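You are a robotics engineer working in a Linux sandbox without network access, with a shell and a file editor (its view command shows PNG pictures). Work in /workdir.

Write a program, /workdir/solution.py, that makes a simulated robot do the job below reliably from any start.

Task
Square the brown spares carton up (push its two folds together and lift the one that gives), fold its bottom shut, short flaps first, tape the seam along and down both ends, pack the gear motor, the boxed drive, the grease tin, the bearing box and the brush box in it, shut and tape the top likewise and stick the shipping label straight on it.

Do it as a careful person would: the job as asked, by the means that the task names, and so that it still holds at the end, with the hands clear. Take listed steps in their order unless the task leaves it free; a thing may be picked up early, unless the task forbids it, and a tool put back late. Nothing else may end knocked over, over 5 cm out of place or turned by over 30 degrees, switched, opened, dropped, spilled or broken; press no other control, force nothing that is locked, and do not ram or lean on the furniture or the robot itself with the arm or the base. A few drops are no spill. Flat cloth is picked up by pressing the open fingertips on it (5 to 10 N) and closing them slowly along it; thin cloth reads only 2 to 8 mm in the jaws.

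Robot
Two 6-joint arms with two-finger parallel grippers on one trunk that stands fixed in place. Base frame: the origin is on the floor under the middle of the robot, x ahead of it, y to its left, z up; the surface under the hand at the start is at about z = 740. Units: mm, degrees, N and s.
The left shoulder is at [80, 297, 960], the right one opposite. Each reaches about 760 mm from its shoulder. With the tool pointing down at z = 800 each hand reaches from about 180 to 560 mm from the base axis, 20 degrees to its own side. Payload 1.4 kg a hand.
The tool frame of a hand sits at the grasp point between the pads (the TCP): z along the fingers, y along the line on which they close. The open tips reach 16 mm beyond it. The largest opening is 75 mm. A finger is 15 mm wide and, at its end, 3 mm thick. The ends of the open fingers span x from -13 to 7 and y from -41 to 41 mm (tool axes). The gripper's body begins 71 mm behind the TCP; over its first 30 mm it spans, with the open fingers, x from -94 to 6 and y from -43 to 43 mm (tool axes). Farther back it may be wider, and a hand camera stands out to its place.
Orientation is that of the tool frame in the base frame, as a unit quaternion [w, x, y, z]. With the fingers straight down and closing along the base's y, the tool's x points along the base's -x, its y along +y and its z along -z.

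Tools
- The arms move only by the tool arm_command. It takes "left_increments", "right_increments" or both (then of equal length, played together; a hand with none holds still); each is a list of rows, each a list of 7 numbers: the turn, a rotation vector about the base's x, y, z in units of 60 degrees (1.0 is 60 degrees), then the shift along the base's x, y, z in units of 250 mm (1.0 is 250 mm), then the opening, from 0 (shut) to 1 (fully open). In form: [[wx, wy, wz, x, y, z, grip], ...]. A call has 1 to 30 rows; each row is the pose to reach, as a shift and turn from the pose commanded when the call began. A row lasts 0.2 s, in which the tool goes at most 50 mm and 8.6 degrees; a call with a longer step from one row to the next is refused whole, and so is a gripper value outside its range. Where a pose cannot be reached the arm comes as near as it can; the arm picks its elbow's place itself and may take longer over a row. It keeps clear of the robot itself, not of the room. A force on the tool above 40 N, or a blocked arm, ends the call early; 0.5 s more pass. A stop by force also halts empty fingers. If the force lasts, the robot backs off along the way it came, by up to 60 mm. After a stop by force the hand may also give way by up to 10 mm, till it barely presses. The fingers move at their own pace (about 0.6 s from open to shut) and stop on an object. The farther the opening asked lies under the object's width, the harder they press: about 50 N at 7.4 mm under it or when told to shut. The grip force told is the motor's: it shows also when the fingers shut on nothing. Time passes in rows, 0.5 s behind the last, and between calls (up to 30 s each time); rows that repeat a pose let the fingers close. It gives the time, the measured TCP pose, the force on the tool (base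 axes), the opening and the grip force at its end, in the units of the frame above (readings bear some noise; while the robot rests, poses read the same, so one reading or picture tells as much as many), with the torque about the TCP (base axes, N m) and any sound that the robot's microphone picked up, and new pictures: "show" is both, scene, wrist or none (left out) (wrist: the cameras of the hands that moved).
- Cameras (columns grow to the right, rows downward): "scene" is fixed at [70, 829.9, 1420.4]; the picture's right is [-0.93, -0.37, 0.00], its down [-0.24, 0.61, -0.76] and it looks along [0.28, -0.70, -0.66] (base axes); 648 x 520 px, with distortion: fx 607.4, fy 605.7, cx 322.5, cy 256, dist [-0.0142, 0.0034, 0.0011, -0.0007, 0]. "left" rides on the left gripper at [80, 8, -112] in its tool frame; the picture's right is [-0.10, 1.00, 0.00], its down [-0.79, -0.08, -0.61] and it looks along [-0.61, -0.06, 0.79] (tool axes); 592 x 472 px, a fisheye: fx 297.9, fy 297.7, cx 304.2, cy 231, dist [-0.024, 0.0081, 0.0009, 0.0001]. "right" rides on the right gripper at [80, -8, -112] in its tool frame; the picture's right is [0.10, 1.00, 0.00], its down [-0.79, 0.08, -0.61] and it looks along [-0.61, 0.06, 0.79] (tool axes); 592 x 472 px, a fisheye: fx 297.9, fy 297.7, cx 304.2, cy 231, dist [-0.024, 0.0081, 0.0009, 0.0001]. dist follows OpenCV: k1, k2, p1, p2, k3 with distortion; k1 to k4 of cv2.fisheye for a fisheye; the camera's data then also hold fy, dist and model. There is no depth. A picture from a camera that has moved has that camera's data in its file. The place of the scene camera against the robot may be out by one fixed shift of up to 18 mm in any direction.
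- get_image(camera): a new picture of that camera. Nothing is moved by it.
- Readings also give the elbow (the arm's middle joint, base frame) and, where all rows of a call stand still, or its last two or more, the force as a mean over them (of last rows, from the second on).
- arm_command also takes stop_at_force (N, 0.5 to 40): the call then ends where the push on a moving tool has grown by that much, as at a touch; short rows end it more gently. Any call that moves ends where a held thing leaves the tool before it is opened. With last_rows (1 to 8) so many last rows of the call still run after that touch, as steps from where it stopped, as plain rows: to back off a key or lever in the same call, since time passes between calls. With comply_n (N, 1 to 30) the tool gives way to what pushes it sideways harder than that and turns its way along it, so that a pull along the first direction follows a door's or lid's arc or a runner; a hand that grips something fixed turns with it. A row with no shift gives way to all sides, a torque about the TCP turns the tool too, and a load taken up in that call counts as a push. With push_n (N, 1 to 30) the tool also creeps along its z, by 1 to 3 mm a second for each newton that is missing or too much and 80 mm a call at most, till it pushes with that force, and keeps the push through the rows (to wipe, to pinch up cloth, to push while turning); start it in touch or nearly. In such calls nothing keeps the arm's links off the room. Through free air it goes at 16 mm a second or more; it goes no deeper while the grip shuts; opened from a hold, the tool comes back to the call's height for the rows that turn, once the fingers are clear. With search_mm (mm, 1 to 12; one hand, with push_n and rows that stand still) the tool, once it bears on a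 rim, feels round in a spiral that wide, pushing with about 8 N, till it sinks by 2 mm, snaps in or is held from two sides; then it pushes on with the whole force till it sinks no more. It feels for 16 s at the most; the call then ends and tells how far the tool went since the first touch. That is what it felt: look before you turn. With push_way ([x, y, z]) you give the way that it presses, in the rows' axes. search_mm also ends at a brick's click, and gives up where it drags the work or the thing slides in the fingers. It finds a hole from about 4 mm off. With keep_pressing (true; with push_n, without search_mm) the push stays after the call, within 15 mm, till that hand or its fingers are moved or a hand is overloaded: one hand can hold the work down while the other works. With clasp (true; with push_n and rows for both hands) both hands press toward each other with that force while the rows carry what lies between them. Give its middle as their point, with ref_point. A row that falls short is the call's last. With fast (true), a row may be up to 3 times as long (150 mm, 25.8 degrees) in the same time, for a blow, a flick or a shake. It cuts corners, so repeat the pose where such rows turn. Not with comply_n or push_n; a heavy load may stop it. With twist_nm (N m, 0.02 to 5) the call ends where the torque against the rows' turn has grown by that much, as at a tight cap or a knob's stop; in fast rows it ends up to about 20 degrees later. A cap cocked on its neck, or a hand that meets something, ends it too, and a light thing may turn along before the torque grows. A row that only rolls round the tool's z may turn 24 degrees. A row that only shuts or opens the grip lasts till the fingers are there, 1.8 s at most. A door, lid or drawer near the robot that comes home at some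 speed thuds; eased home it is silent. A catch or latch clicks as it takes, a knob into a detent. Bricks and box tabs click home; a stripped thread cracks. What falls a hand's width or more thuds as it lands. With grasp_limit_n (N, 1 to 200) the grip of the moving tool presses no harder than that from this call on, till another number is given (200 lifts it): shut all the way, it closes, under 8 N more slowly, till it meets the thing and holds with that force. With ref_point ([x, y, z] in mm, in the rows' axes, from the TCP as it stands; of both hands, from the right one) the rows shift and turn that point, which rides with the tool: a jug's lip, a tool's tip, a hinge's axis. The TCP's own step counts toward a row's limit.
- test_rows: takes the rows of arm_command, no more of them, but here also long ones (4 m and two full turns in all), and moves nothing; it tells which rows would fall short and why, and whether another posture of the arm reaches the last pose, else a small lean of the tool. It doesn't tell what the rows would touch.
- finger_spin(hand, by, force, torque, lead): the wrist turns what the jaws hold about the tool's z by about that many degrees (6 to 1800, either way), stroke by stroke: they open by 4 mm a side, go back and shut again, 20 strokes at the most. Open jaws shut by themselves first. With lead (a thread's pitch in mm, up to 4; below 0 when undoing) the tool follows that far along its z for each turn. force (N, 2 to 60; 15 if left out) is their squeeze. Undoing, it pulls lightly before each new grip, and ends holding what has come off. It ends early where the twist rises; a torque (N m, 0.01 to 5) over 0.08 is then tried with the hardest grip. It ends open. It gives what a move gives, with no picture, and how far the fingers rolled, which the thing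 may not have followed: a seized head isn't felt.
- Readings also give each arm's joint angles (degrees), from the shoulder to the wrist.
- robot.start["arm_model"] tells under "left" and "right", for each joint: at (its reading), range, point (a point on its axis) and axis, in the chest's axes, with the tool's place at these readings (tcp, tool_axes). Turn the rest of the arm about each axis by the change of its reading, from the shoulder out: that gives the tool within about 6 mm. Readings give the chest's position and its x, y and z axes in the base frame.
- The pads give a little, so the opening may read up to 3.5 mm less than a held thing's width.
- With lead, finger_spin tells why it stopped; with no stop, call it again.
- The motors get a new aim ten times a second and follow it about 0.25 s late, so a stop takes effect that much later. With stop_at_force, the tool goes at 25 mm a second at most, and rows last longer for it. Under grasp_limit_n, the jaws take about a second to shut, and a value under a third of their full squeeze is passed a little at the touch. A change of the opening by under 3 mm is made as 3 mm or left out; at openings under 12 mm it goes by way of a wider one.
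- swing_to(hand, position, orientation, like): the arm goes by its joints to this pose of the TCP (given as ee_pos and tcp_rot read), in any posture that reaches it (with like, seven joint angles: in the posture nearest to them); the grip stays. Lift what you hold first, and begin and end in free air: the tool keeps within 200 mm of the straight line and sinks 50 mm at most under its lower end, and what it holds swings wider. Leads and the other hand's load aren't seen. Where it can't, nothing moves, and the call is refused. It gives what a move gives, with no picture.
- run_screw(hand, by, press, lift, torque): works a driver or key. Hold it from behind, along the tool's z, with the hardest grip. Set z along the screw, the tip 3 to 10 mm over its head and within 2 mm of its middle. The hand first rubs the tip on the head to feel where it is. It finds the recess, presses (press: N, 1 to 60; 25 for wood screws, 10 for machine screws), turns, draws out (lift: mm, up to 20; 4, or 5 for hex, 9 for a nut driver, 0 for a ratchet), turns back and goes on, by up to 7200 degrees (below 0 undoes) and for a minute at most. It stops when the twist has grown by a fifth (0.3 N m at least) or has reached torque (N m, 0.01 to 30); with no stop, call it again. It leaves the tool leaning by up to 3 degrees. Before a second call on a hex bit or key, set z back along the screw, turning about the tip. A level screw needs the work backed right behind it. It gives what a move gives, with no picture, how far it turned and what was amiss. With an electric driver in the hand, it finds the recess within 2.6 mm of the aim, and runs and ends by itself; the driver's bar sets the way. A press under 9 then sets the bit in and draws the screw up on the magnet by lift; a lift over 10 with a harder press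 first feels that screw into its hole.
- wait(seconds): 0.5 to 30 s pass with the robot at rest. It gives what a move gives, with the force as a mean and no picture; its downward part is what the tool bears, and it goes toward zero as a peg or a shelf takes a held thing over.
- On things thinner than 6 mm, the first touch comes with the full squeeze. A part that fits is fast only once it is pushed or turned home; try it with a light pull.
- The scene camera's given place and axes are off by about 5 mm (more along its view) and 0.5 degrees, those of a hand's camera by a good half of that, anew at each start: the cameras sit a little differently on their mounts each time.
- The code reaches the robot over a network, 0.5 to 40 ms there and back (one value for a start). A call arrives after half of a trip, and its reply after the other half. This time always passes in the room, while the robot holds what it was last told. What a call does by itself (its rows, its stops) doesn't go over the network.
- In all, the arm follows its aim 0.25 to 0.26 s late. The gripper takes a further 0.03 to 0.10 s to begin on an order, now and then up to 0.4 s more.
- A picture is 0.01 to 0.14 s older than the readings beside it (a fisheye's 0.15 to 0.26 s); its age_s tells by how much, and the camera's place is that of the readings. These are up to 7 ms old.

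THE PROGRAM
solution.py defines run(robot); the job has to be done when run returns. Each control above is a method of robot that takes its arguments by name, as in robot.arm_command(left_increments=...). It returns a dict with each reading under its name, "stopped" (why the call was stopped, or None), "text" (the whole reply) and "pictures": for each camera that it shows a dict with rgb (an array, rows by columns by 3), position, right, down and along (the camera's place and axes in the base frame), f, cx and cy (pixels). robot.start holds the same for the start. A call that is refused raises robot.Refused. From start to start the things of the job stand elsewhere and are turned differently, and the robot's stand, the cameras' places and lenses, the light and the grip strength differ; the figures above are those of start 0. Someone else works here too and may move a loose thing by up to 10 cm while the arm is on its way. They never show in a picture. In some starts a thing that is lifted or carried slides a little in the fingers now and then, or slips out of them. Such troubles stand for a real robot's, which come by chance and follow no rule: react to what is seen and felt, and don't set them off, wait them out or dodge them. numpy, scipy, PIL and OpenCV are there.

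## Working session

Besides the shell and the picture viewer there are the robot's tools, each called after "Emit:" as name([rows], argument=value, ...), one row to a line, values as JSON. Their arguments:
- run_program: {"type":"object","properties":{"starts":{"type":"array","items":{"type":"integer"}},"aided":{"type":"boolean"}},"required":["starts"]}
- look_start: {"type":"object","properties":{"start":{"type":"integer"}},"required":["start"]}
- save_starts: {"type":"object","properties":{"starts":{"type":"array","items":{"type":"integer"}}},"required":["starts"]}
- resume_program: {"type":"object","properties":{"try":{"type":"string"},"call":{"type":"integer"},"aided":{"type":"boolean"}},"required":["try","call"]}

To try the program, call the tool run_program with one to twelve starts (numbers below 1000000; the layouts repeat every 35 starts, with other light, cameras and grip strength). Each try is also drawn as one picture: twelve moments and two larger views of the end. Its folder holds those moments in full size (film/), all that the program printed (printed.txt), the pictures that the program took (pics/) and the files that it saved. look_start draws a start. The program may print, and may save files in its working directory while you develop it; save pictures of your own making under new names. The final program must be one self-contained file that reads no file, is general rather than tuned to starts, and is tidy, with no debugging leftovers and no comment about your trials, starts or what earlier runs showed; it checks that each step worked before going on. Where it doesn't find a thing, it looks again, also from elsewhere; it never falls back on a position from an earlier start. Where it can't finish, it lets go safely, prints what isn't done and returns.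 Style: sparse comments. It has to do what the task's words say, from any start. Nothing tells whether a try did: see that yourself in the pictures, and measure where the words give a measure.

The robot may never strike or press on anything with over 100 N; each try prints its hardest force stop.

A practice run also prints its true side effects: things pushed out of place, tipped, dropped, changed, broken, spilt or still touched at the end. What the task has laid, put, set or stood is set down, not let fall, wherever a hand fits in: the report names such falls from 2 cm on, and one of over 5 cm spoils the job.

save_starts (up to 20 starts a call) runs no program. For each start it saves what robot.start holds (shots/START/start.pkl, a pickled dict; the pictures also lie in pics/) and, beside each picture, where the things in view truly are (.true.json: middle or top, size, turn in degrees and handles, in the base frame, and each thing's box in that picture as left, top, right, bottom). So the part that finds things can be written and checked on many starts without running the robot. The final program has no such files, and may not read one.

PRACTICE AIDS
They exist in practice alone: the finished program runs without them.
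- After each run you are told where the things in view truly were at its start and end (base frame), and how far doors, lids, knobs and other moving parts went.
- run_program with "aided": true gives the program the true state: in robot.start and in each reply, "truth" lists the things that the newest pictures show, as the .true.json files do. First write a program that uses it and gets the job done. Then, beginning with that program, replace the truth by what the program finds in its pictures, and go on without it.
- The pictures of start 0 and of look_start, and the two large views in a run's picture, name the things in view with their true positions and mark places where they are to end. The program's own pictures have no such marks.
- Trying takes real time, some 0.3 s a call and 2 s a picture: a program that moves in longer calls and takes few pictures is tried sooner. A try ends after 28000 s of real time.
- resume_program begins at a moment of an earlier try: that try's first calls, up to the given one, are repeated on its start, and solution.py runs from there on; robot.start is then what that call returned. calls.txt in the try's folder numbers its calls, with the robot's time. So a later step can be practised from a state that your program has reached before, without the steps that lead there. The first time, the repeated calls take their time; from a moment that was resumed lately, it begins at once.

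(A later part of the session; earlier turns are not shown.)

```bash
cd /workdir/src; cat eyes.py
```

```text
# Seeing. A thing is found by its colours, and then its outline is fitted to the edges in the pictures.

def ramp(x, zero, one):
    return np.clip((x - zero) / (one - zero), 0, 1)


def look_up(image, pixels):
    if not pixels.size:
        return np.zeros(pixels.shape[:2] + image.shape[2:])
    return cv2.remap(np.float32(image), np.float32(pixels), None, cv2.INTER_LINEAR)


def stacked(boxes):
    return [np.array(part) for part in zip(*boxes)]


def edge_marks(boxes, step):
    """Points along the boxes' edges, as their box, the axis along the edge, and their place in half sizes."""
    marks = [(i, axis, *np.roll((t, a, b), axis)) for i, (_, _, half) in enumerate(boxes) for axis in range(3)
             for n in [int(2 * half[axis] / step + .5)] for t in (2 * np.arange(n) + 1) / max(n, 1) - 1 for a in (-1, 1) for b in (-1, 1)]
    marks = np.array(marks)
    return marks[:, 0].astype(int), marks[:, 1].astype(int), marks[:, 2:]


def marked(boxes, marks):
    middle, axes, half = (part[marks[0]] for part in stacked(boxes))
    return middle + apply(axes, half * marks[2])


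def cast(origin, rays, boxes):
    """How far each ray goes to the first box, and the normal of the face that it meets."""
    middle, axes, half = stacked(boxes)
    start = np.einsum('bi,bij->jb', origin - middle, axes)[:, None]
    slope = 1 / (rays @ axes.transpose(2, 1, 0) + 1e-12)
    centre, reach = -start * slope, half.T[:, None] * np.abs(slope)
    enter = (centre - reach).max(0)
    enter[(enter < 0) | (enter > (centre + reach).min(0))] = 1e6
    ray, box = np.arange(len(rays)), enter.argmin(1)
    return enter[ray, box], axes[box, :, (centre - reach)[:, ray, box].argmax(0)]


class View:
    """A hand camera's picture. `error` is the turn about the TCP and the shift by which the hand is off its readings."""

    def __init__(self, shot):
        self.shot, self.error = shot, np.zeros(6)
        logs = np.log(cv2.GaussianBlur(np.float32(shot['rgb']), (0, 0), .7) + 6)
        rows, columns = logs.shape[:2]
        grey = np.median(logs[-50:-7, columns // 2 - 40:columns // 2 + 50], (0, 1))  # the gripper's body
        r, g, b = np.moveaxis(logs - grey + grey.mean(), -1, 0)
        light, warm, green = (r + g + b) / 3, r - b, g - (r + b) / 2
        self.tones = np.dstack([light, .7 * warm, green])
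        self.free = self.uncovered([box for hand, pose in shot['poses'].items() for box in arm_boxes(hand, *pose)]) * (light > 2.4)
        plain = ramp(np.hypot(warm, 2 * green), .45, .25)
        table = vec(*np.meshgrid(np.arange(340, 620, 8), np.arange(-400, 500, 8)), TABLE)
        lights, usable = self.sample(light, table), self.sample(plain * self.free, table) > .9
        mat = np.median(lights[usable]) if usable.sum() > 30 else np.median(light[plain * self.free > .9])
        even = np.float32((np.abs(light - mat) < .3) * plain * self.free)
        mat = mat + cv2.blur(even * (light - mat), (90, 90)) / (cv2.blur(even, (90, 90)) + .02)
        bright = (light - mat) / np.clip(5.56 - mat, .3, .8)
        yellow, red = ramp(green - .2 * warm, .1, .2) * ramp(warm, .8, 1.1), ramp(-green, .1, .3) * ramp(warm, .3, .7)
        tin, blue = ramp(green + .5 * warm, .5, .7) * ramp(warm, .2, 0), ramp(-warm, .4, .8) * ramp(green + .3 * warm, .15, 0)
        cloth = ramp(green - .3 * warm, .08, .2) * ramp(warm, .15, 0) * (1 - blue)
        card = ramp(warm - 1.2 * np.abs(green - .13 * warm), .15, .5) * (1 - yellow) * (1 - red)
        ground = np.maximum(ramp(np.hypot(warm, 2 * green), .7, .3) * ramp(light - mat, -.6, -.3) * ramp(bright, .45, .15),
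                            cloth * (1 - tin) * ramp(bright, .45, .15))
        self.colours = dict(card=card, yellow=yellow, red=red, tin=tin, blue=blue,
                            white=plain * ramp(bright, .35, .7), dark=ramp(np.abs(warm) + np.abs(green), .5, .3) * ramp(mat - light, .35, .7),
                            gun=np.maximum(red, card * ramp(warm, .5, 1.1)), tape=card * ramp(warm, 1.15, 1.45), cloth=cloth, any=1 - ground)

    def uncovered(self, boxes):
        """The part of the picture that none of the boxes covers."""
        free, (eye, axes) = np.ones(self.tones.shape[:2], np.uint8), self.camera()
        for box in boxes:
            points = marked([box], edge_marks([box], max(box[2]) / 2.5))
            ahead = points[unit(points - eye) @ axes[:, 2] > .15]
            if len(ahead) > 2 and gaps(eye, 0, [box]) > 5:
                cv2.fillConvexPoly(free, cv2.convexHull(np.int32(self.project(ahead))), 0)
        return np.float32(cv2.erode(free, np.ones((5, 5), np.uint8)))

    def camera(self, error=None):
        error = self.error if error is None else error
        R = rot(error[:3], norm(error[:3]))
        return self.shot['pivot'] + R @ (self.shot['position'] - self.shot['pivot']) + error[3:], R @ self.shot['axes']

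    def project(self, points, error=None):
        (place, axes), shot = self.camera(error), self.shot
        x, y, z = np.moveaxis((points - place) @ axes, -1, 0)
        r = np.hypot(x, y) + 1e-9
        angle = np.minimum(np.arctan2(r, z), 1.7)
        scale = angle * np.polyval([*shot['dist'][3::-1], 1], angle ** 2) / r
        return vec(shot['cx'] + shot['f'] * scale * x, shot['cy'] + shot['fy'] * scale * y)

    def sample(self, image, points):
        """The picture at a grid of points."""
        return look_up(image, self.project(points))


class Fit:
    """Fits a thing's outline, and if `loose` the hands' errors too, to the edges in some views."""

    def __init__(self, views, thing, spread, loose=True, others=()):
        self.views, self.guess, self.others = views, thing, list(others)
        self.trust = np.linalg.inv(block_diag(np.diag(np.square(spread)), views[0].shot['calibration'].expected(views) * (1 if loose else 1e-8)))
        self.prior = np.concatenate([np.zeros(len(spread))] + [view.error for view in views])
        self.x, self.count, self.value = self.prior.copy(), len(spread), 0
        self.marks = edge_marks(thing.outline(), 9 if thing.name in SPREADS else 4)
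        colour = 'card' if thing.name in SPREADS else {'tape gun': 'gun', 'label feeder': 'white'}.get(thing.name, 'any')
        self.images = [np.float32(np.dstack([view.colours[colour], view.tones])) for view in views]

    @property
    def thing(self):
        return self.guess.varied(self.x[:self.count])

    @property
    def errors(self):
        return self.x[self.count:].reshape(-1, 6)

    def settled(self):
        """The views, with the errors that this fit has found in them."""
        for view, error in zip(self.views, self.errors):
            view.error = error
        return self.views

    def edges(self, reach):
        """For each view: the marks in sight, their normals in the picture, their weights, and how like an edge it looks along the normals."""
        boxes = self.thing.outline()
        points, along = marked(boxes, self.marks), stacked(boxes)[1][self.marks[0], :, self.marks[1]]
        for view, error, image in zip(self.views, self.errors, self.images):
            eye = view.camera(error)[0]
            rays, far = unit(points - eye), norm(points - eye)
            seen = np.flatnonzero(cast(eye, rays, boxes + self.others)[0] > far - 1)
            across = unit(np.cross(rays[seen], along[seen]))
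            (a, faces_a), (b, faces_b) = (cast(eye, unit(rays[seen] + s * .004 * across), boxes) for s in (1, -1))
            side = 1.0 * (a < 1e6) - (b < 1e6)
            pixels = view.project(points[seen], error)
            tangent = unit(view.project(points[seen] + along[seen], error) - pixels)
            normal = tangent[:, ::-1] * (1, -1)
            normal *= np.sign(dot(normal, view.project(points[seen] + across, error) - pixels))[:, None]
            keep = (side != 0) | (a < 1e6) & ((np.abs(dot(faces_a, faces_b)) < .8) | (np.abs(a - b) > .04 * far[seen]) | (self.guess.name == 'gear motor'))
            lines = pixels[:, None] + np.arange(-reach - 2, reach + 3)[:, None] * normal[:, None]
            free = look_up(view.free, lines)
            keep &= free[:, reach:reach + 5].all(1)
            line = look_up(image, lines)
            step = (.4 * (line[:, 4:] - line[:, :-4]) + .6 * (line[:, 3:-1] - line[:, 1:-3])) * (free[:, 4:] * free[:, :-4])[..., None]
            contrast = norm(step[..., 1:])
            contrast = contrast / (contrast + .1)
            like = np.where(side[:, None] == 0, contrast, .7 * np.maximum(side[:, None] * step[..., 0], 0) + .3 * contrast)
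            like = np.maximum(like, .8 * contrast * (self.guess.name in GREYISH))
            weight = np.where(side == 0, .4, 1) * norm(np.cross(rays[seen], along[seen]))
            yield seen[keep], normal[keep], weight[keep], like[keep]

    def support(self):
        """How much of the outline the pictures bear out: as a sum in which the rest counts against it, and as a share."""
        weight, like = (np.concatenate(part) for part in zip(*((w, like.max(1)) for _, _, w, like in self.edges(1))))
        return weight @ (like - .4), weight @ (like > .45) / (weight.sum() + 2)

    def refine(self, widths=(22, 15, 10, 7, 5, 3.5, 2.5, 2, 1.5)):
        for width in widths:
            reach, steps = int(2 * width + 1), .2 * np.eye(len(self.x))
            moved = [marked(self.guess.varied((self.x + step)[:self.count]).outline(), self.marks) for step in (0 * self.x, *steps[:self.count])]
            slopes, offsets, weights = [], [], []
            for k, (seen, normal, weight, like) in enumerate(self.edges(reach)):
                view, error, rows = self.views[k], self.errors[k], np.arange(len(seen))
                peak = (like[:, 1:-1] >= like[:, :-2]) & (like[:, 1:-1] > like[:, 2:])
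                vote = peak * like[:, 1:-1] ** 2 * np.exp(-.5 * (np.arange(1 - reach, reach) / width) ** 2)
                best = vote.argmax(1)
                before, at, after = (like[rows, best + i] for i in range(3))
                offsets.append(best + 1 - reach + np.clip((after - before) / (4 * at - 2 * before - 2 * after + 1e-6), -.5, .5))
                weights.append(weight * vote[rows, best])
                pixels, slope = view.project(moved[0][seen], error), np.zeros((len(seen), len(self.x)))
                for i in range(self.count):
                    slope[:, i] = dot(view.project(moved[i + 1][seen], error) - pixels, normal) / .2
                for i in range(6):
                    slope[:, self.count + 6 * k + i] = dot(view.project(moved[0][seen], error + .2 * np.eye(6)[i]) - pixels, normal) / .2
                slopes.append(slope)
            J, r, w = (np.concatenate(part) for part in (slopes, offsets, weights))
            scale, change = max(1, width / 3), 0 * self.x
            for _ in range(5):
                Jw = J.T * w / (1 + ((r - J @ change) / scale / 1.5) ** 2) / scale ** 2 / 4
                self.certainty = Jw @ J + self.trust
                change = np.linalg.solve(self.certainty, Jw @ r - self.trust @ (self.x - self.prior))
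            self.x = self.x + change
        return self

    def scan(self, i, values):
        """Tries values for one of the thing's numbers and keeps the best."""
        def support(value):
            self.x[i] = value
            return self.support()[0] - .12 * min(abs(value), 30)

        self.x[i] = self.prior[i] = max(values, key=support)


# How far a guess of the carton may be out: in x, y and turn, then in shear and in its flaps.
SPREADS = {'flat carton': (25, 25, 10), 'tube': (25, 25, 10, 8), 'lying carton': (25, 25, 10, 1), 'carton': (25, 25, 10, 3, 12, 12, 12, 12)}
FINE = (5, 3.5, 2.5, 2, 1.5)
GREYISH = {'gear motor': 'white', 'grease tin': 'any'}  # things that are much like the mat, and what shows their place
GRID = vec(*np.meshgrid(np.arange(100, 840, 4.0), np.arange(-760, 720, 4.0), indexing='ij'), TABLE)
# For each thing: its colour, and the height at which that shows best.
LOOKS = {'flat carton': ('card', 10), 'tape gun': ('red', 45), 'label feeder': ('white', 75), 'boxed drive': ('white', 30),
         'bearing box': ('blue', 20), 'brush box': ('yellow', 18), 'grease tin': ('tin', 26), 'gear motor': ('dark', 39)}


def from_above(views, colour, height=0, others=()):
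    """How much of a colour the views show on a level plane over the GRID, leaving out what other things account for."""
    points, masks = GRID + height * Z, [view.free * view.uncovered(others) for view in views]
    steep = [unit(view.camera()[0] - points)[..., 2] ** 3 for view in views]
    shown = sum(w * view.sample(view.colours[colour] * mask, points) for view, mask, w in zip(views, masks, steep))
    return shown / (sum(w * view.sample(mask, points) for view, mask, w in zip(views, masks, steep)) + .05)


def footprint_fills(views, thing, others, turns):
    """For each turn of a thing and each place on the GRID: how well its colour fills its footprint and no more."""
    name, (colour, height) = thing.name, LOOKS[thing.name]
    own, shape = (np.float32(from_above(views, c, height, others)) for c in (colour, GREYISH.get(name, colour)))
    offsets = np.arange(-70, 71) * 4.0
    points = vec(*np.meshgrid(offsets, offsets, indexing='ij'), TABLE + height)
    for az in turns:
        parts = [(c, R, half + 50 * Z) for c, R, half in thing.put((0, 0), az).outline()]
        gap, whole = gaps(points, 0, parts[-1:] if name == 'gear motor' else parts), gaps(points, 0, parts) < 0
        inside, ring, whole = (np.float32(part / part.sum()) for part in (gap < 0, (gap > 6) & (gap < 30), whole))
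        fits, painted = cv2.filter2D(shape, -1, inside - ring), 4 * cv2.filter2D(own, -1, whole)
        yield np.minimum(fits, painted)


def lid_fills(views, others):
    """From above the tin shows no paint, but the white label in the middle of its lid."""
    r = 4 * np.hypot(*np.mgrid[-8:9, -8:9])
    inside, ring = (np.float32(part / part.sum()) for part in (r < 15, (r > 21) & (r < 31)))
    return .7 * cv2.filter2D(np.float32(from_above(views, 'white', 40, others)), -1, inside - 1.5 * ring)


def red_cap(fit):
    """How plainly the cap on the motor's shaft shows where the fit has it."""
    points = fit.thing.at(*np.meshgrid(np.arange(40, 57, 2), np.arange(-6, 7, 2)), 23)
    return max(np.percentile(look_up(view.colours['red'] * view.free, view.project(points, error)), 85) for view, error in zip(fit.views, fit.errors))


def find(views, sought, others, allowed, known=False, loose=True):
    """The best fit of a thing among others, or None if nothing looks like it. If its last place is `known`, that is tried too."""
    name, period = sought.name, sought.period
    turns = np.arange(0, period, 12) - 90.0
    fills = allowed * np.maximum(list(footprint_fills(views, sought, others, turns)), lid_fills(views, others) if known and name == 'grease tin' else 0)
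    starts, left = [sought] * known, fills.copy()
    for _ in range(12 if name == 'gear motor' else 5):
        k, i, j = np.unravel_index(left.argmax(), left.shape)
        starts.append(sought.put(GRID[i, j], turns[k]))
        left[np.abs(wrap(turns - turns[k], period)) < 30, max(i - 3, 0):i + 4, max(j - 3, 0):j + 4] = 0

    def fill(thing):
        return fills[np.abs(wrap(turns - thing.az, period)) < 15][:, norm(GRID - thing.centre) < 18].max(initial=0)

    def worth(fit):
        expected = known and norm(fit.thing.centre - sought.centre) < 25 and abs(wrap(fit.thing.az - sought.az, period)) < 20
        return fit.support()[1] + fill(fit.thing) + .15 * expected + .4 * (name == 'gear motor' and red_cap(fit))

    widths = (30, 22, 15, 10, 7) if name in SPREADS else (15, 10, 7) if loose else (7,)
    fit = max((Fit(views, thing, (30, 30, 15), loose, others).refine(widths + FINE) for thing in starts), key=worth)
    fit.value, share, boxes = worth(fit), fit.support()[1], fit.thing.outline()
    inner = marked([(c, R, .6 * half) for c, R, half in boxes], edge_marks(boxes, 10))
    painted = max(view.sample(view.colours[LOOKS[name][0]], inner[None]).mean() for view in views)
    NOTE('find', name, share, fill(fit.thing), painted)
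    return fit if share > .35 and (fill(fit.thing) > .2 or known and (painted > .3 or fit.value > .87)) else None


def table_corner(views):
    """The table's near right corner, from where its green cloth begins."""
    cloth = cv2.blur(from_above(views, 'cloth'), (3, 3))
    front, right = (np.argmax(line[4:] - line[:-4] - .002 * np.arange(len(line) - 4)) + 2 for line in (
        cloth[:80].mean(1) / cloth[:80].mean(1).max(), cloth[60:130, :90].mean(0)))
    return GRID[front, right]


def on_table(points, corner):
    """How far points lie inside the working part of the table."""
    x, y, _ = np.moveaxis(points - corner, -1, 0)
    return np.minimum(np.minimum(x, 500 - x), y)


def find_all(flat):
    """The table's corner, and whichever things can be found in the views to which the flat carton was fitted."""
    views = flat.settled()
    corner, things = table_corner(views), {'carton': flat.thing}
    for name in list(LOOKS)[1:]:
        others = [box for thing in things.values() for box in thing.boxes()]
        fit = find(views, Thing(name, corner, 0), others, on_table(GRID, corner) > -20, loose=False)
        if fit:
            things[name] = fit.thing
    return corner, things


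def displaced(views, guess):
    """The guess, shifted and turned to where it covers the most card."""
    boxes = guess.outline()
    points = marked(boxes, edge_marks(boxes, 60)) - guess.centre
    tries = vec(*np.meshgrid(*[np.arange(-130, 131, 13)] * 2, np.arange(-32, 33, 8))).reshape(-1, 3)
    points = guess.centre + (tries * (1, 1, 0))[:, None] + points @ np.swapaxes(rot(Z, tries[:, 2]), 1, 2)
    cover = sum(view.sample(cv2.blur(view.colours['card'] * view.free + .5 * (1 - view.free), (15, 15)), points).mean(1) for view in views)
    return guess.varied(np.concatenate([tries[cover.argmax()], 0 * np.array(SPREADS[guess.name][3:])]))


def fit_carton(views, guess, others):
    """The best of several fits of the carton, begun round the guess or, failing that, farther off."""
    def fitted(start, first):
        fit = Fit(views, start, SPREADS[guess.name], others=others).refine(first + (7, 5))
        for i in range(4, fit.count):
            fit.scan(i, np.arange(-70, 106, 5) - guess.flaps[i - 4])
        return fit.refine((7,) + FINE)

    fits = [fitted(guess, first) for first in ((15, 10), (36, 28, 22, 15, 10))]
    if max(fit.support()[1] for fit in fits) < .8:
        fits += [fitted(displaced(views, guess), first) for first in ((15, 10), (36, 28, 22, 15, 10))]
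    NOTE('fit', guess.name, max(fits, key=lambda fit: fit.support()[0]).support()[1])
    return max(fits, key=lambda fit: fit.support()[0])


def tape_end(view, guess, A):
    """How far to the side of and above a guessed place the gun's roller is seen, by the tape that runs round it."""
    aside, up = np.meshgrid(np.arange(-64, 65.0), np.arange(-50, 51.0))
    image = view.sample(view.colours['tape'] * view.free, guess + vec(0, aside, up) @ A.T)
    inside = (np.abs(aside) < 24) & (np.abs(up + 2) < 11)
    ring = (np.abs(aside) < 34) & (np.abs(up + 7) < 16) & ~inside
    fill = cv2.filter2D(image, -1, np.float32(inside / inside.sum() - ring / ring.sum())) * (np.abs(aside) < 32) * (np.abs(up) < 26)
    NOTE('roller', fill.max())
    return vec(0, aside.flat[fill.argmax()], up.flat[fill.argmax()]) if fill.max() > .4 else None


def is_taped(views, carton):
    """Whether the seam is of a warmer colour than the flaps beside it, over all its length."""
    points = carton.lid(np.linspace(-100, 100, 9)[:, None], vec(-8, 0, 8, -60, -45, 45, 60))
    tones = [view.sample(view.tones[..., 1], points) for view in views]
    warmer = np.max([np.median(tone[:, :3], 1) - np.median(tone[:, 3:], 1) for tone in tones], 0)
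    return carton.flaps[1::2].mean() > 68 and warmer.min() > .15


def is_labelled(views, carton):
    points = carton.lid(*np.meshgrid(np.arange(-116, 117, 4), np.arange(-82, 83, 4)))
    return max(view.sample(view.colours['white'], points).sum() for view in views) * 16 > .35 * LABEL[0] * LABEL[1]
```

```bash
cd /workdir/src; sed -n 1,520p job.py
```

```text
class Job:
    def __init__(self, robot):
        self.arms = Arms(robot)
        self.things, self.corner = {}, None
        self.gun_home = self.gun_grip = None
        self.guesses = []  # how else the carton may lie, should the move that is under way fail
        self.load = None  # the hand that holds a loose thing, the thing as it lay, and a way to put it back

    @property
    def carton(self):
        return self.things['carton']

    def upright(self):
        return self.carton.name == 'carton' and self.carton.hinge == UPRIGHT

    def boxes(self, *skip):
        rear = block(self.corner + vec(720, 700, 0), 0, (400, 2000, 240))
        return [rear] + [box for name, thing in self.things.items() if name not in skip for box in thing.boxes()]

    def travel(self, loads=None, **goals):
        self.arms.travel(goals, self.boxes(), loads)

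    def best(self, hand, poses, lo, hi, opening=0, skip=(), cost=None, enough=15, extra=()):
        """The choice within bounds for which a run of poses is easiest to take."""
        boxes, balls = TRUNK + self.boxes(*skip) + list(extra), hand_balls(opening)

        def score(x):
            return np.minimum(ease(hand, *poses(x), balls, boxes).min(-1), enough) - (cost(x) if cost else 0)

        x = search(score, lo, hi, size=120)[0]
        return x, ease(hand, *poses(x[None]), balls, boxes).min()

    # Looking

    def views(self, *hands):
        return [View(self.arms.picture(h)) for h in hands]

    def survey(self):
        views = []
        for az, r, z, tilt in ((0, 110, 1135, 10), (20, 170, 1150, 18), (-14, 200, 1155, 20), (5, 270, 1130, 28), (-30, 150, 1140, 15)):
            goals = {}
            for h in HANDS:
                R = aimed(az * SIDE[h], tilt)
                goals[h] = vec(60, 300 * SIDE[h], z) + r * heading(az * SIDE[h]) - R @ CAMERA[h], R, 0
            self.arms.travel(goals, [])
            views += self.views(*HANDS)
            flat = len(views) > 4 and find(views, Thing('flat carton', X, 0), [], 1)
            if flat:
                self.corner, self.things = find_all(flat)
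                if len(self.things) == len(LOOKS):
                    return self.arms.calibration.learn(flat)
        found, self.things = [thing.name for thing in self.things.values()], {}
        raise Failed('not found: ' + ', '.join(name for name in LOOKS if name not in found))

    def look(self, target, far, tilt, swing, hands=HANDS):
        """Views of a point, each hand's from its own side."""
        goals = {}
        for h in hands:
            az = azimuth(target - vec(100, 400 * SIDE[h], 0)) + swing * SIDE[h]
            goals[h] = self.arms.viewpoint(h, target, self.boxes(), az, tilt, far, goals.get(OTHER[h]))
        self.travel(**goals)
        return self.views(*hands)

    def others(self, name):
        return [box for other, thing in self.things.items() if other != name for box in thing.boxes()]

    def update_carton(self, views, least=.6):
        """Brings the carton's place and flaps up to date, if at least that share of its outline is seen."""
        fits = []
        for guess in [self.carton] + self.guesses[::-1]:
            fits.append(fit_carton(views, guess, self.others('carton')))
            if fits[-1].support()[1] > .8:
                break
        fit = max((fit for fit in fits if fit.support()[1] > least), key=lambda fit: fit.support()[0], default=None)
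        if not fit:
            return False
        self.things['carton'], self.guesses = fit.thing, []
        if fit.support()[1] > .75:
            self.arms.calibration.learn(fit)
        fit.settled()
        return True

    def confirm_carton(self):
        """A last look from where the hands are."""
        before = self.carton
        self.update_carton(self.views(*HANDS))
        if norm(self.carton.centre - before.centre) > 25:
            raise Moved('the carton has moved')
        return self.carton

    def see_carton(self):
        c = self.carton
        target = c.lid() if c.name == 'carton' else c.at(-35, 0, .7 * c.size[2])
        for far, tilt, swing, least in ((400 if c.name == 'lying carton' else 340, 38, 0, .73), (430, 28, 25, .67), (400, 45, -20, .6)):
            views = self.look(target, far, tilt, swing)
            if self.update_carton(views, least):
                c = self.carton
                if c.name == 'carton' and (c.taped or is_taped(views, c)):
                    c.taped, c.labelled, c.flaps[:] = True, is_labelled(views, c), 90
                return
        raise Failed('the carton is not as it should be')

    def spot(self, name, views, within=130, fallen=False):
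        """Brings the place of a loose thing up to date, as the hand that looks at it has to go by it. Tells whether it was seen."""
        old = self.things[name]
        shapes = [old, old.rolled()] if fallen and 'box' in name else [old]
        fits = [find(views, shape.put(old.centre, old.az), self.others(name), norm(GRID - old.centre) < within, True) for shape in shapes]
        fit = max(filter(None, fits), key=lambda fit: fit.value + .05 * (fit is fits[0]), default=None)
        if fit:
            new, centre = fit.thing, fit.thing.centre - fit.errors[:, 3:].mean(0)
            self.things[name] = new.put(centre, old.az + wrap(new.az - old.az, new.period), centre[2])
        return bool(fit)

    def confirm(self, name, hand, within, needed=True):
        """A last look at a loose thing from where the hand is."""
        before = self.things[name]
        if not self.spot(name, self.views(hand)) and needed:
            raise Failed('the %s is not where it was' % name)
        now = self.things[name]
        if norm(now.centre - before.centre) > within or abs(wrap(now.az - before.az, 180)) > 18:
            raise Moved('the %s has moved' % name)

    def find_again(self, name):
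        place = self.things[name].centre
        hands = [h for h in HANDS if SIDE[h] * place[1] > -100]
        return any(self.spot(name, self.look(place, *view, hands), within, True)
                   for within, *view in ((150, 300, 20, 0), (350, 380, 30, 35), (550, 380, 25, -35)))

    def work_place(self, ahead=385):
        """The spot nearest the middle of both arms' reach where the carton can be turned."""
        boxes = self.boxes('carton') + (self.gun_home.boxes() if self.gun_home else [])

        def score(x):
            p = vec(x[:, 0], x[:, 1], TABLE + 10)
            return np.minimum(gaps(p, 165, boxes), 0) + 3 * np.minimum(on_table(p, self.corner) - 105, 0) - .3 * norm(x - (ahead, 0))

        return vec(*search(score, (300, -150), (600, 200))[0], TABLE)

    # Squaring

    def slide_flat(self):
        """Drags the flat carton under two fingertips to where both hands have room at its folds."""
        arms, boxes = self.arms, TRUNK + self.boxes('carton')
        around, share = self.others('carton'), np.linspace(0, 1, 5)[:, None]
        around = marked(around, edge_marks(around, 25))

        def score(x):
            flat = self.carton
            centre, A = vec(x[:, :1], x[:, 1:2], TABLE), rot(Z, x[:, 2:3])
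            rooms = [ease(h, centre + apply(A, p), A @ R, hand_balls(70 * k), boxes).min(-1)
                     for k, h in enumerate(HANDS) for p, R in [fold_poses(h, x[:, 3 + 2 * k:5 + 2 * k])]]
            passing = (around - (flat.centre + share * (centre - flat.centre))[:, :, None]) @ rot(Z, flat.az + share.T * (x[:, 2:3] - flat.az))
            clear = (np.abs(passing) - vec(*flat.size) / 2)[..., :2].max(-1).min(-1)
            rooms += [clear[:, -1], 3 * (clear.min(1) - np.minimum(clear[:, 0], 5)) + 20, on_table(centre[:, 0], self.corner) - 85]
            return -np.maximum(20 - np.array(rooms), 0).sum(0) - np.abs(x - (385, 0, 0, *FOLD_CHOICE[2] * 2)) @ (.05, .02, .15, .2, .1, .2, .1)

        x = search(score, (300, -200, -30, *FOLD_CHOICE[0] * 2), (600, 200, 30, *FOLD_CHOICE[1] * 2), size=180, rounds=12)[0]
        goal = Thing('flat carton', x, x[2])
        along = np.clip(400 - (x[0] + self.carton.centre[0]) / 2, -40, 45)
        self.note('slide', x, 'from', self.carton.centre[:2], self.carton.az)

        def at(place, up=0, press=0, drag=0):
            points = [[flat.at(along, 135 * SIDE[h], 10 + up) for flat in (place, self.carton, goal)] for h in HANDS]
            return [pushing(h, p, aimed(place.az - 15 * SIDE[h], 6), drag * unit(end - start) * ramp(norm(end - start), 0, 30) - press * Z) for h, (p, start, end) in zip(HANDS, points)]

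        for _ in range(3):
            flat = self.carton
            if norm(flat.centre - goal.centre) < 16 and abs(flat.az - goal.az) < 5:
                return
            self.travel(**dict(zip(HANDS, at(flat, 45))))
            self.confirm_carton()
            arms.both([at(flat, 10), at(flat, 0, 8)], speed=50)
            arms.both([at(flat, 0, 8, 3), at(goal, 0, 8, 3)], speed=50)
            self.note('dragged', [(arms.tip(h) - goal.centre) @ rot(Z, goal.az) for h in HANDS])
            arms.both([at(goal), at(goal, 45)], speed=60)
            self.things['carton'] = goal
            self.see_carton()

    def square(self):
        """The left fingertips stop one fold. A right pad pushes and lifts the other, and bends the tube well past square."""
        self.slide_flat()
        arms, flat = self.arms, self.carton

        def choose(hand, opening):
            def poses(x):
                p, R = fold_poses(hand, x)
                return flat.centre + p @ rot(Z, flat.az).T, rot(Z, flat.az) @ R

            return self.best(hand, poses, *FOLD_CHOICE[:2], opening, ['carton'], lambda x: np.abs(x - FOLD_CHOICE[2]) @ (.2, .15))[0]

        x, y = choose('left', 0), choose('right', 70)
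        A, C = vec(x[1], 206, 0), vec(y[1], -208, 0)

        def waypoint(hand, point, R, force):
            turn = rot(Z, flat.az)
            return pushing(hand, flat.at(*point), turn @ R, turn @ force, 70 / 75 * (hand == 'right'))

        def at(angle, push, press=0, stand=10, by=0 * Z):
            way = vec(0, cos(.41 * angle), -sin(.41 * angle))
            return (waypoint('left', *stopping(angle, x[0], A + by), -push * way * Y - stand * Z),
                    waypoint('right', *lifting(angle, y[0], C + by), push * way - press * Z))

        def tips():
            return (np.stack([arms.tip('left'), arms.tip('right') - 35 * arms.pose('right')[1][:, 1]]) - flat.centre) @ rot(Z, flat.az)

        self.travel(**dict(zip(HANDS, at(2, 0, 0, 0, 70 * Z))))
        flat = self.confirm_carton()
        arms.both([at(2, 0, 0, 0, 20 * Z)], speed=80)
        arms.both([at(2, 0, 4, 8)], speed=30)
        A, floor = tips()
        for height in (8, 6, 10, 4):  # the pad's edge has to meet the fold between its two layers, or the carton stays flat
            C = floor + height * Z
            arms.track({'right': at(2, 0)[1]}, within=1, tries=2, most=3)
            arms.shift('right', 42 * heading(flat.az + 90), speed=35)
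            A, C = tips()
            arms.both([at(2, 7)], speed=50)
            span = norm(np.subtract(*tips()))
            arms.both([at(*stage) for stage in ((3, 12), (4.5, 17), (4.5, 22), (7, 22), (11, 22), (18, 17), (30, 10), (45, 7))], speed=40)
            self.note('opened', height, span, span - norm(np.subtract(*tips())))
            if norm(np.subtract(*tips())) < 335:
                raise Failed('the fingers have slipped over a fold')
            if span - norm(np.subtract(*tips())) > 14:
                break
            arms.both([at(14, 7), at(2, 4), at(2, 0)], speed=60)
        else:
            raise Failed('the carton does not open')
        self.guesses = [flat, Lying('tube', flat.at(0, 77), flat.az)]
        arms.both([at(65, 5), at(88, 3.5)], speed=60)
        shift = float(np.clip((self.work_place() - flat.at(0, 77)) @ heading(flat.az + 90), -170, -50)) * Y
        arms.both([at(88, 3.5, 0, 0, 10 * Z), at(88, 3.5, 0, 0, 10 * Z + shift), at(90, 3, 9, 0, shift)], speed=70)
        self.things['carton'] = Lying('tube', flat.at(*(77 * Y + shift)), flat.az)
        self.watch('shifted')
        arms.move({'left': [at(90, 0, 0, 0, shift + by)[0] for by in ((0, 30, 25), (-40, 60, 200), (-60, 150, 220))]}, speed=180)
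        arms.move({'right': [at(*stage, by=shift)[1] for stage in ((100, 2.5, 8), (112, 1.5, 7), (124, 1, 7), (136, 1, 8))]}, speed=60)
        self.watch('over')
        arms.ask('wait', seconds=8)
        arms.move({'right': [at(angle, 0, press, by=shift)[1] for angle, press in ((124, 3), (112, 2), (100, 1), (88, 0))]
                   + [at(88, 0, by=shift + vec(0, -25, 60))[1]]}, speed=80)
        self.guesses = [flat]
        self.see_carton()

    def stand_up(self):
        """Tips the lying tube over its far end by its upper long flap, so that its bottom comes up."""
        arms, tube, place = self.arms, self.carton, self.work_place()
        # Each stage: the tube's tilt, the share of the way, the lift, the flap's bend, and how far the fingers are over its edge.
        tilt, share, lift, bend, depth = np.array([(0, 0, 0, 32, -32), (0, 0, 0, 32, 18), (15, 0, 0, 17, 18), (31, 0, 0, 0, 18), (31, 0, 25, 0, 18),
                                                   (50, .5, 25, 0, 18), (70, 1, 25, 0, 18), (70, 1, 0, 0, 18), (80, 1, 0, 0, 18), (90, 1, 0, 0, 18),
                                                   (90, 1, 0, 0, -42)], float).T[..., None]

        def poses(x, s):
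            A = rot(Z, tube.az + (s * x[:, 2:] - tube.az) * share.T) @ rot(Y, tilt[:, 0])
            F = A @ rot(Y, bend[:, 0])
            aside = s * (x[:, 1:2] + (18 - depth.T) * sin(x[:, :1]))
            pivot = tube.at(131) + share * (place - HALF[1] * heading(s * x[:, 2:]) - tube.at(131))
            p = pivot + lift * Z + apply(A, vec(-262, aside, 165))
            return p + depth * F[..., 0], F @ rot(Z, -s * x[:, :1]) @ frame(X, s * Y)

        options = {h: self.best(h, partial(poses, s=SIDE[h]), (0, -25, 0), (60, 60, 30), 60, ['carton'],
                                lambda x: np.abs(x - (30, 0, 0)) @ (.1, .15, .25), enough=10) for h in HANDS}
        hand = max(HANDS, key=lambda h: min(options[h][1], 10) - options[h][0] @ (0, .1, .1))
        way = list(zip(*(a[0] for a in poses(options[hand][0][None], SIDE[hand]))))
        self.rest(OTHER[hand])
        self.travel(**{hand: (*way[0], .8)})
        arms.move({hand: [(*way[1], .8), (*way[1], .5), (*way[2], .35), (*way[3], .2)]}, speed=70)
        self.pinch(hand)
        self.guesses = [Carton(place, 90 + SIDE[hand] * options[hand][0][2], STANDING)]
        arms.move({hand: [(*pose, 0) for pose in way[4:7]]}, speed=80)
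        arms.move({hand: [(*pose, 0) for pose in way[7:10]]}, speed=50)
        self.release(hand, way[10], self.guesses[0])

    def pinch(self, *hands):
        self.arms.move({h: [(*self.arms.aim(h)[:2], 0)] for h in hands}, hold=3, grasp_limit_n=200)
        if not all(1.2 < self.arms.opening(h) < 6 for h in hands):
            raise Failed('no flap between the fingers at %.1f mm' % self.arms.opening(hands[0]))

    def release(self, hand, away, carton):
        """Lets go of the carton where it has been set down, and looks at it."""
        self.things['carton'], self.guesses = carton, []
        self.arms.grip(hand, .5)
        self.arms.move({hand: [(*away, .5)]})
        self.see_carton()

    def rest(self, *hands):
        goals = {}
        for h in hands:
            goals[h] = vec(290, 290 * SIDE[h], 1040), aimed(-15 * SIDE[h], 25), 0
        self.travel(**goals)

    def turn_carton(self, place, az):
        """Carries the carton by an upright long flap to a place, with its seam toward az."""
        arms, c = self.arms, self.carton
        share = np.linspace(0, 1, 7)
        skew, along = (g.reshape(-1, 1) for g in np.meshgrid(np.arange(-10, 56, 5.0), np.arange(-45, 46, 15.0)))
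        boxes, options = TRUNK + self.boxes('carton'), []
        for hand, k, back, by in product(HANDS, (1, 3), (0, 180), wrap(az - c.az, 180) + vec(-180, 0, 180)):
            if abs(by) < 125 and abs(c.flaps[k]) < 15:
                p = c.centre + share[:, None] * (place - c.centre) + apply(rot(Z, by * share), c.crease(k) - c.centre + 60 * Z + along[..., None] * c.out(0))
                R = aimed(c.az + back + by * share, skew)
                room = np.minimum(ease(hand, p + 12 * Z, R, hand_balls(50), boxes).min(-1), ease(hand, p[:, 0], R[:, 0], PALM, c.boxes()))
                room = np.minimum(room, joints_for(hand, p[:, ::6] + 60 * Z, R[:, ::6])[1].min(-1) + 5)
                score = np.minimum(room, 15) - .08 * np.abs(along[:, 0]) - .02 * abs(by) - .03 * np.abs(skew[:, 0])
                i = score.argmax()
                options.append((score[i], hand, p[i], R[i], by))
        _, hand, p, R, by = max(options, key=lambda option: option[0])
        self.note('turn', _, hand, by)
        self.rest(OTHER[hand])
        self.travel(**{hand: (p[0] + 60 * Z, R[0], .65)})
        arms.move({hand: [(p[0], R[0], .65)]}, speed=70)
        self.pinch(hand)
        self.guesses = [Carton(c.centre + f * (place - c.centre), wrap(c.az + f * by - 30, 180) + 30, c.hinge, c.flaps) for f in (.33, .67, 1)]
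        arms.move({hand: [(a + 14 * Z, b, 0) for a, b in zip(p, R)]}, speed=80, turn=30)
        arms.move({hand: [(p[-1], R[-1], 0)]}, speed=30)
        self.release(hand, (p[-1] + 60 * Z, R[-1]), self.guesses[-1])

    def place_carton(self, for_taping=False):
        """Sees that the carton is in its place: across the robot, or with its seam pointing between the shoulders."""
        place = self.work_place(405 if for_taping else 385)
        az, turn, shift = (.1 * place[1] - 24, 6, 30) if for_taping else (90, 10, 45)
        for _ in range(2):
            c = self.carton
            if (abs(wrap(c.az - az, 180)) > turn or norm(c.centre - place) > shift) and np.abs(c.flaps[1::2]).min() < 15:
                self.turn_carton(place, az)

    # Folding

    def fork(self, hand, x, inward, up, lean):
        """Open jaws at a hand's flap: the upper fingertip folds it, the lower one centres the carton from outside the wall."""
        c, s = self.carton, SIDE[hand]
        k = c.facing(s * Y)
        S = aimed(azimuth(-c.out(k)), lean, -90 * s)
        R = S @ rot(-Y, x[:, 1:])
        upper = c.crease(k) - inward[:, None] * c.out(k) + up[:, None] * Z + x[:, :1, None] * S[..., 0]
        return upper - TIP * R[..., 2] - 38 * R[..., 1] * np.sign(R[..., 2:, 1]), R

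    def fold_pair(self, deep, dwell=.5, lead=0):
        """Folds the flaps to the left and right, as far as the last of the given stages, and lets go.

        The hand whose flap is farther in goes ahead by itself up to the stage `lead`.
        """
        arms, c = self.arms, self.carton
        angles = {h: c.flaps[c.facing(SIDE[h] * Y)] for h in HANDS}
        leader, least = max(HANDS, key=angles.get), min(angles.values())
        under = [(-110, 5, 45), (-64, 5, 45), (-50, 36, 45)] if least < -45 else [(-72, 50, 45)] if least < -12 else []
        there = under + [(-30, 50, 45), (0, 48, 45), (28, 47, 45), (48, 42, 45), (54, 20, 42)] + deep
        stages = np.array(there + deep[-2::-1] + [(52, 15, 38), (40, 50, 42), (5, 80, 42), (-35, 85, 45)], float)
        boxes = TRUNK + self.boxes('carton') + [box for k in range(4) if k % 2 != c.facing(Y) % 2 for box in c.boxes()[2 * k:2 * k + 2]]

        def score(x):
            room = [ease(h, *self.fork(h, x[:, (0, 1 + i)], *stages.T), hand_balls(75), boxes).min(-1) for i, h in enumerate(HANDS)]
            return np.minimum(np.minimum(*room), 14) - np.abs(x - (15, 0, 0)) @ (.08, .08, .08)

        x = search(score, (0, -10, -10), (50, 30, 30), size=60, rounds=5)[0]
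        self.note('fork', x, score(x[None]))
        ways = {h: [(p, R, 1) for p, R in zip(*(a[0] for a in self.fork(h, x[None, (0, 1 + i)], *stages.T)))] for i, h in enumerate(HANDS)}
        last = len(there) - 1
        self.travel(**{h: way[0] for h, way in ways.items()})
        arms.move({h: way[1:2] for h, way in ways.items()}, speed=70)
        for k in range(2, lead + 1):
            arms.track({leader: ways[leader][k]}, tries=1)
        for k in range(2, last):
            arms.track({h: way[k] for h, way in ways.items() if h != leader or k > lead}, tries=1)
        arms.track({h: way[last] for h, way in ways.items()}, within=2.5, tries=4)
        arms.ask('wait', seconds=dwell)
        self.watch('over')
        arms.move({h: way[last + 1:] for h, way in ways.items()}, speed=90)

    def fold_short(self):
        deepest, dwell = ((44, -33, 23), 28) if self.upright() else ((34, -44, 19), 5)
        for _ in range(2):
            self.place_carton()
            self.fold_pair([(54, 0, 35), (48, -24, 27), deepest], dwell)
            self.carton.flaps[::2] = 88
            self.see_carton()
            if self.carton.flaps[::2].min() > 72:
                break

    def bending(self, hand, stages, lo, hi, best):
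        """Poses for pinching the flap on a hand's side, at stages (the flap's angle, the distance from its crease)."""
        c, s = self.carton, SIDE[hand]
        k = c.facing(s * Y)
        angle, up = np.array(stages, float).T
        F = rot(Z, c.az + 90 * k) @ rot(-Y, angle)

        def poses(x):
            return c.crease(k) + apply(F, vec(0, s * x[:, 1:], up)), F @ aimed(-90 * s, x[:, :1])

        x = self.best(hand, poses, lo, hi, 30, ['carton'], lambda x: np.abs(x - best) @ (.1, .1))[0]
        return list(zip(*(a[0] for a in poses(x[None]))))

    def start_long_flap(self):
        """Bends the left long flap over the short ones, while the right hand's open fingers between them hold both down."""
        self.place_carton(for_taping=True)
        arms, c = self.arms, self.carton
        k = c.facing(Y)
        bent = Carton(c.centre, c.az, c.hinge, 30 * (np.arange(4) == k)).boxes()

        def poses(x):
            return tipped(c.at(0, 0, c.hinge - TABLE + vec(105, 25, -17)) - x[:, 1:, None] * c.out(k), aimed(azimuth(c.out(k)), x[:, :1]).repeat(3, 1))[:2]

        x = self.best('right', poses, (15, 0), (35, 30), 75, ['carton'], extra=bent[2:4] + bent[6:], enough=30)[0]
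        hold = [(p, R, 1) for p, R in zip(*(a[0] for a in poses(x[None])))]
        way = self.bending('left', [(0, 120), (0, 62), (28, 62), (42, 62), (57, 62), (28, 62), (28, 125)], (45, 75), (60, 95), (52, 90))

        def go(stages, grip):
            arms.move({'left': [(*way[k], grip) for k in stages]}, speed=70, turn=25)

        self.travel(right=hold[0], left=(*way[0], .6))
        go([1], .6)
        self.pinch('left')
        arms.move({'right': hold[1:]}, speed=50)
        self.watch('wedged')
        go([2], 0)
        self.watch('started')
        arms.move({'right': [hold[1], hold[0], (hold[0][0] - 110 * c.out(k) + 20 * Z, *hold[0][1:])]}, speed=100)
        go([3, 4], 0)
        arms.ask('wait', seconds=12)
        self.watch('bent')
        go([5], 0)
        go([5, 6], .4)
        c.flaps[k] = 30
        self.see_carton()

    def fold_long(self):
        self.place_carton(for_taping=True)
        self.fold_pair([(55, 10, 38), (55, 2, 35)], lead=4 if self.upright() else 0)
        self.carton.flaps[1::2] = 50
        self.see_carton()

    def pinning(self, along, force=0, up=0):
        """The left hand's open fingers on both long flaps."""
        c = self.carton
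        return pushing('left', c.lid(along, 0, up), aimed(c.az, 29), -force * Z, 1)

    def hold_shut(self):
        arms = self.arms
        self.travel(left=self.pinning(-50, up=75))
        for height in (45, 22, 5, 2):
            arms.track({'left': self.pinning(-50, up=height)}, tries=1)
        arms.move({'left': [self.pinning(-50, 20)]}, speed=40)
        self.carton.flaps[:] = 90
        self.watch('held')

    # Taping

    def holding(self, roller, G, force=0 * Z, weight=GUN_WEIGHT, grip=0):
        """The right hand's waypoint for a place of the gun's roller and a direction of its axes."""
        loads = (force, roller), (weight * Z, roller + G @ (GUN_MASS - ROLLER))
        return (*pressing('right', roller + G @ (HANDLE - ROLLER), G @ self.gun_grip, *loads), grip)

    def gun_load(self):
        return {'right': np.column_stack([(GUN_BALLS[:, :3] - HANDLE) @ self.gun_grip, GUN_BALLS[:, 3]])}

    def gun_room(self, centre, az, grip, cant=0):
        """How easily the hand comes to a gun that lies so, and lifts it, with a grip that is canted about the handle."""
        R = (rot(Z, az) @ rot(X, cant) @ grip)[..., None, :, :].repeat(3, -3)
        handle = (centre + apply(rot(Z, az), HANDLE))[..., None, :]
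        way = handle + vec(0, 0, (0, 0, 70)) - vec(0, 85, 0)[:, None] * R[..., 2]
        return ease('right', way, R, hand_balls(52), TRUNK + self.boxes('tape gun')).min(-1)

    def carrying_grip(self, gun, *later):
        """The grip and cant that best suit the gun where it lies and at later places, and the room that they leave."""
        lean, cant = (part.ravel() for part in np.meshgrid(np.arange(-30, 51, 5.0), np.arange(-12, 13, 4.0)))
        grips = aimed(180 * (lean < 20), lean)
        room = np.min([self.gun_room(place.centre, place.az, grips, cant * (place is gun)) for place in (gun, *later)], 0)
        k = (np.minimum(room, 10) - .03 * np.abs(lean - 20) - .3 * np.abs(cant)).argmax()
        self.note('grip', lean[k], cant[k], room[k])
        return grips[k], cant[k], room[k]

    def take_gun(self, grip, cant=0):
        arms, self.gun_grip = self.arms, grip

        def at(back=0, lift=0, weight=0, opening=.7):
            G = rot(Z, self.things['tape gun'].az) @ rot(X, cant)
            roller = self.things['tape gun'].at(*HANDLE) + G @ (ROLLER - HANDLE - back * grip[:, 2]) + lift * Z
            return self.holding(roller, G, weight=weight, grip=opening)

        self.travel(right=at(85))
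        self.confirm('tape gun', 'right', 30)
        arms.move({'right': [at(60), at()]}, speed=70)
        arms.track({'right': at()}, within=2, tries=1, most=3)
        if not 17 < arms.grip('right', 0, hold=3, grasp_limit_n=200) < 27:
            raise Failed('the gun is not between the fingers')
        self.watch('gripped', 'right')
        way, gun = [at(0, lift, GUN_WEIGHT, 0) for lift in (5, 75)], self.things.pop('tape gun')
        self.gun_home, self.load = self.gun_home or gun, ('right', gun, partial(self.put_gun, gun))
        arms.move({'right': way}, speed=80)
        return gun

    def put_gun(self, place):
        def at(by, weight=GUN_WEIGHT, opening=0):
            return self.holding(place.at(*ROLLER) + by, rot(Z, place.az), weight=weight, grip=opening)

        self.travel(right=at(75 * Z), loads=self.gun_load())
        self.arms.move({'right': [at(12 * Z)]}, speed=90)
        self.arms.move({'right': [at(0), at(0, 0)]}, speed=35)
        self.things['tape gun'], self.load = place, None
        self.arms.grip('right', .7)
        self.arms.move({'right': [at(-85 * rot(Z, place.az) @ self.gun_grip[:, 2], 0, .7)]})
        if not self.spot('tape gun', self.views('right')):
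            raise Failed('the gun is not where it was put')

    def parking_place(self, *grips):
        """Where the gun is out of the way, and can be reached with each of the grips."""
        work, boxes = self.work_place(), self.boxes('tape gun')
        if self.carton.name == 'flat carton':
            boxes.append(block(self.carton.at(0, -200), self.carton.az, (200, 200, 60)))

        def score(x):
            centre = vec(x[:, 0], x[:, 1], TABLE)
            balls = centre[:, None] + apply(rot(Z, x[:, 2:]), GUN_BALLS[:, :3])
            reach = [2.5 * self.gun_room(centre, x[:, 2], grip) for grip in grips]
            clear = gaps(balls, GUN_BALLS[:, 3], boxes).min(-1)
            apart = (norm((balls - work)[..., :2]) - GUN_BALLS[:, 3]).min(-1) - 165
            inside = on_table(balls[:, 5:], self.corner).min(-1) - 20
            rooms = np.stack([*reach, clear, apart, inside])
            return np.minimum(rooms.min(0), 30) + .1 * np.minimum(rooms, 70).sum(0)

        x = search(score, (200, -750, -150), (700, -100, 130), size=480)[0]
```

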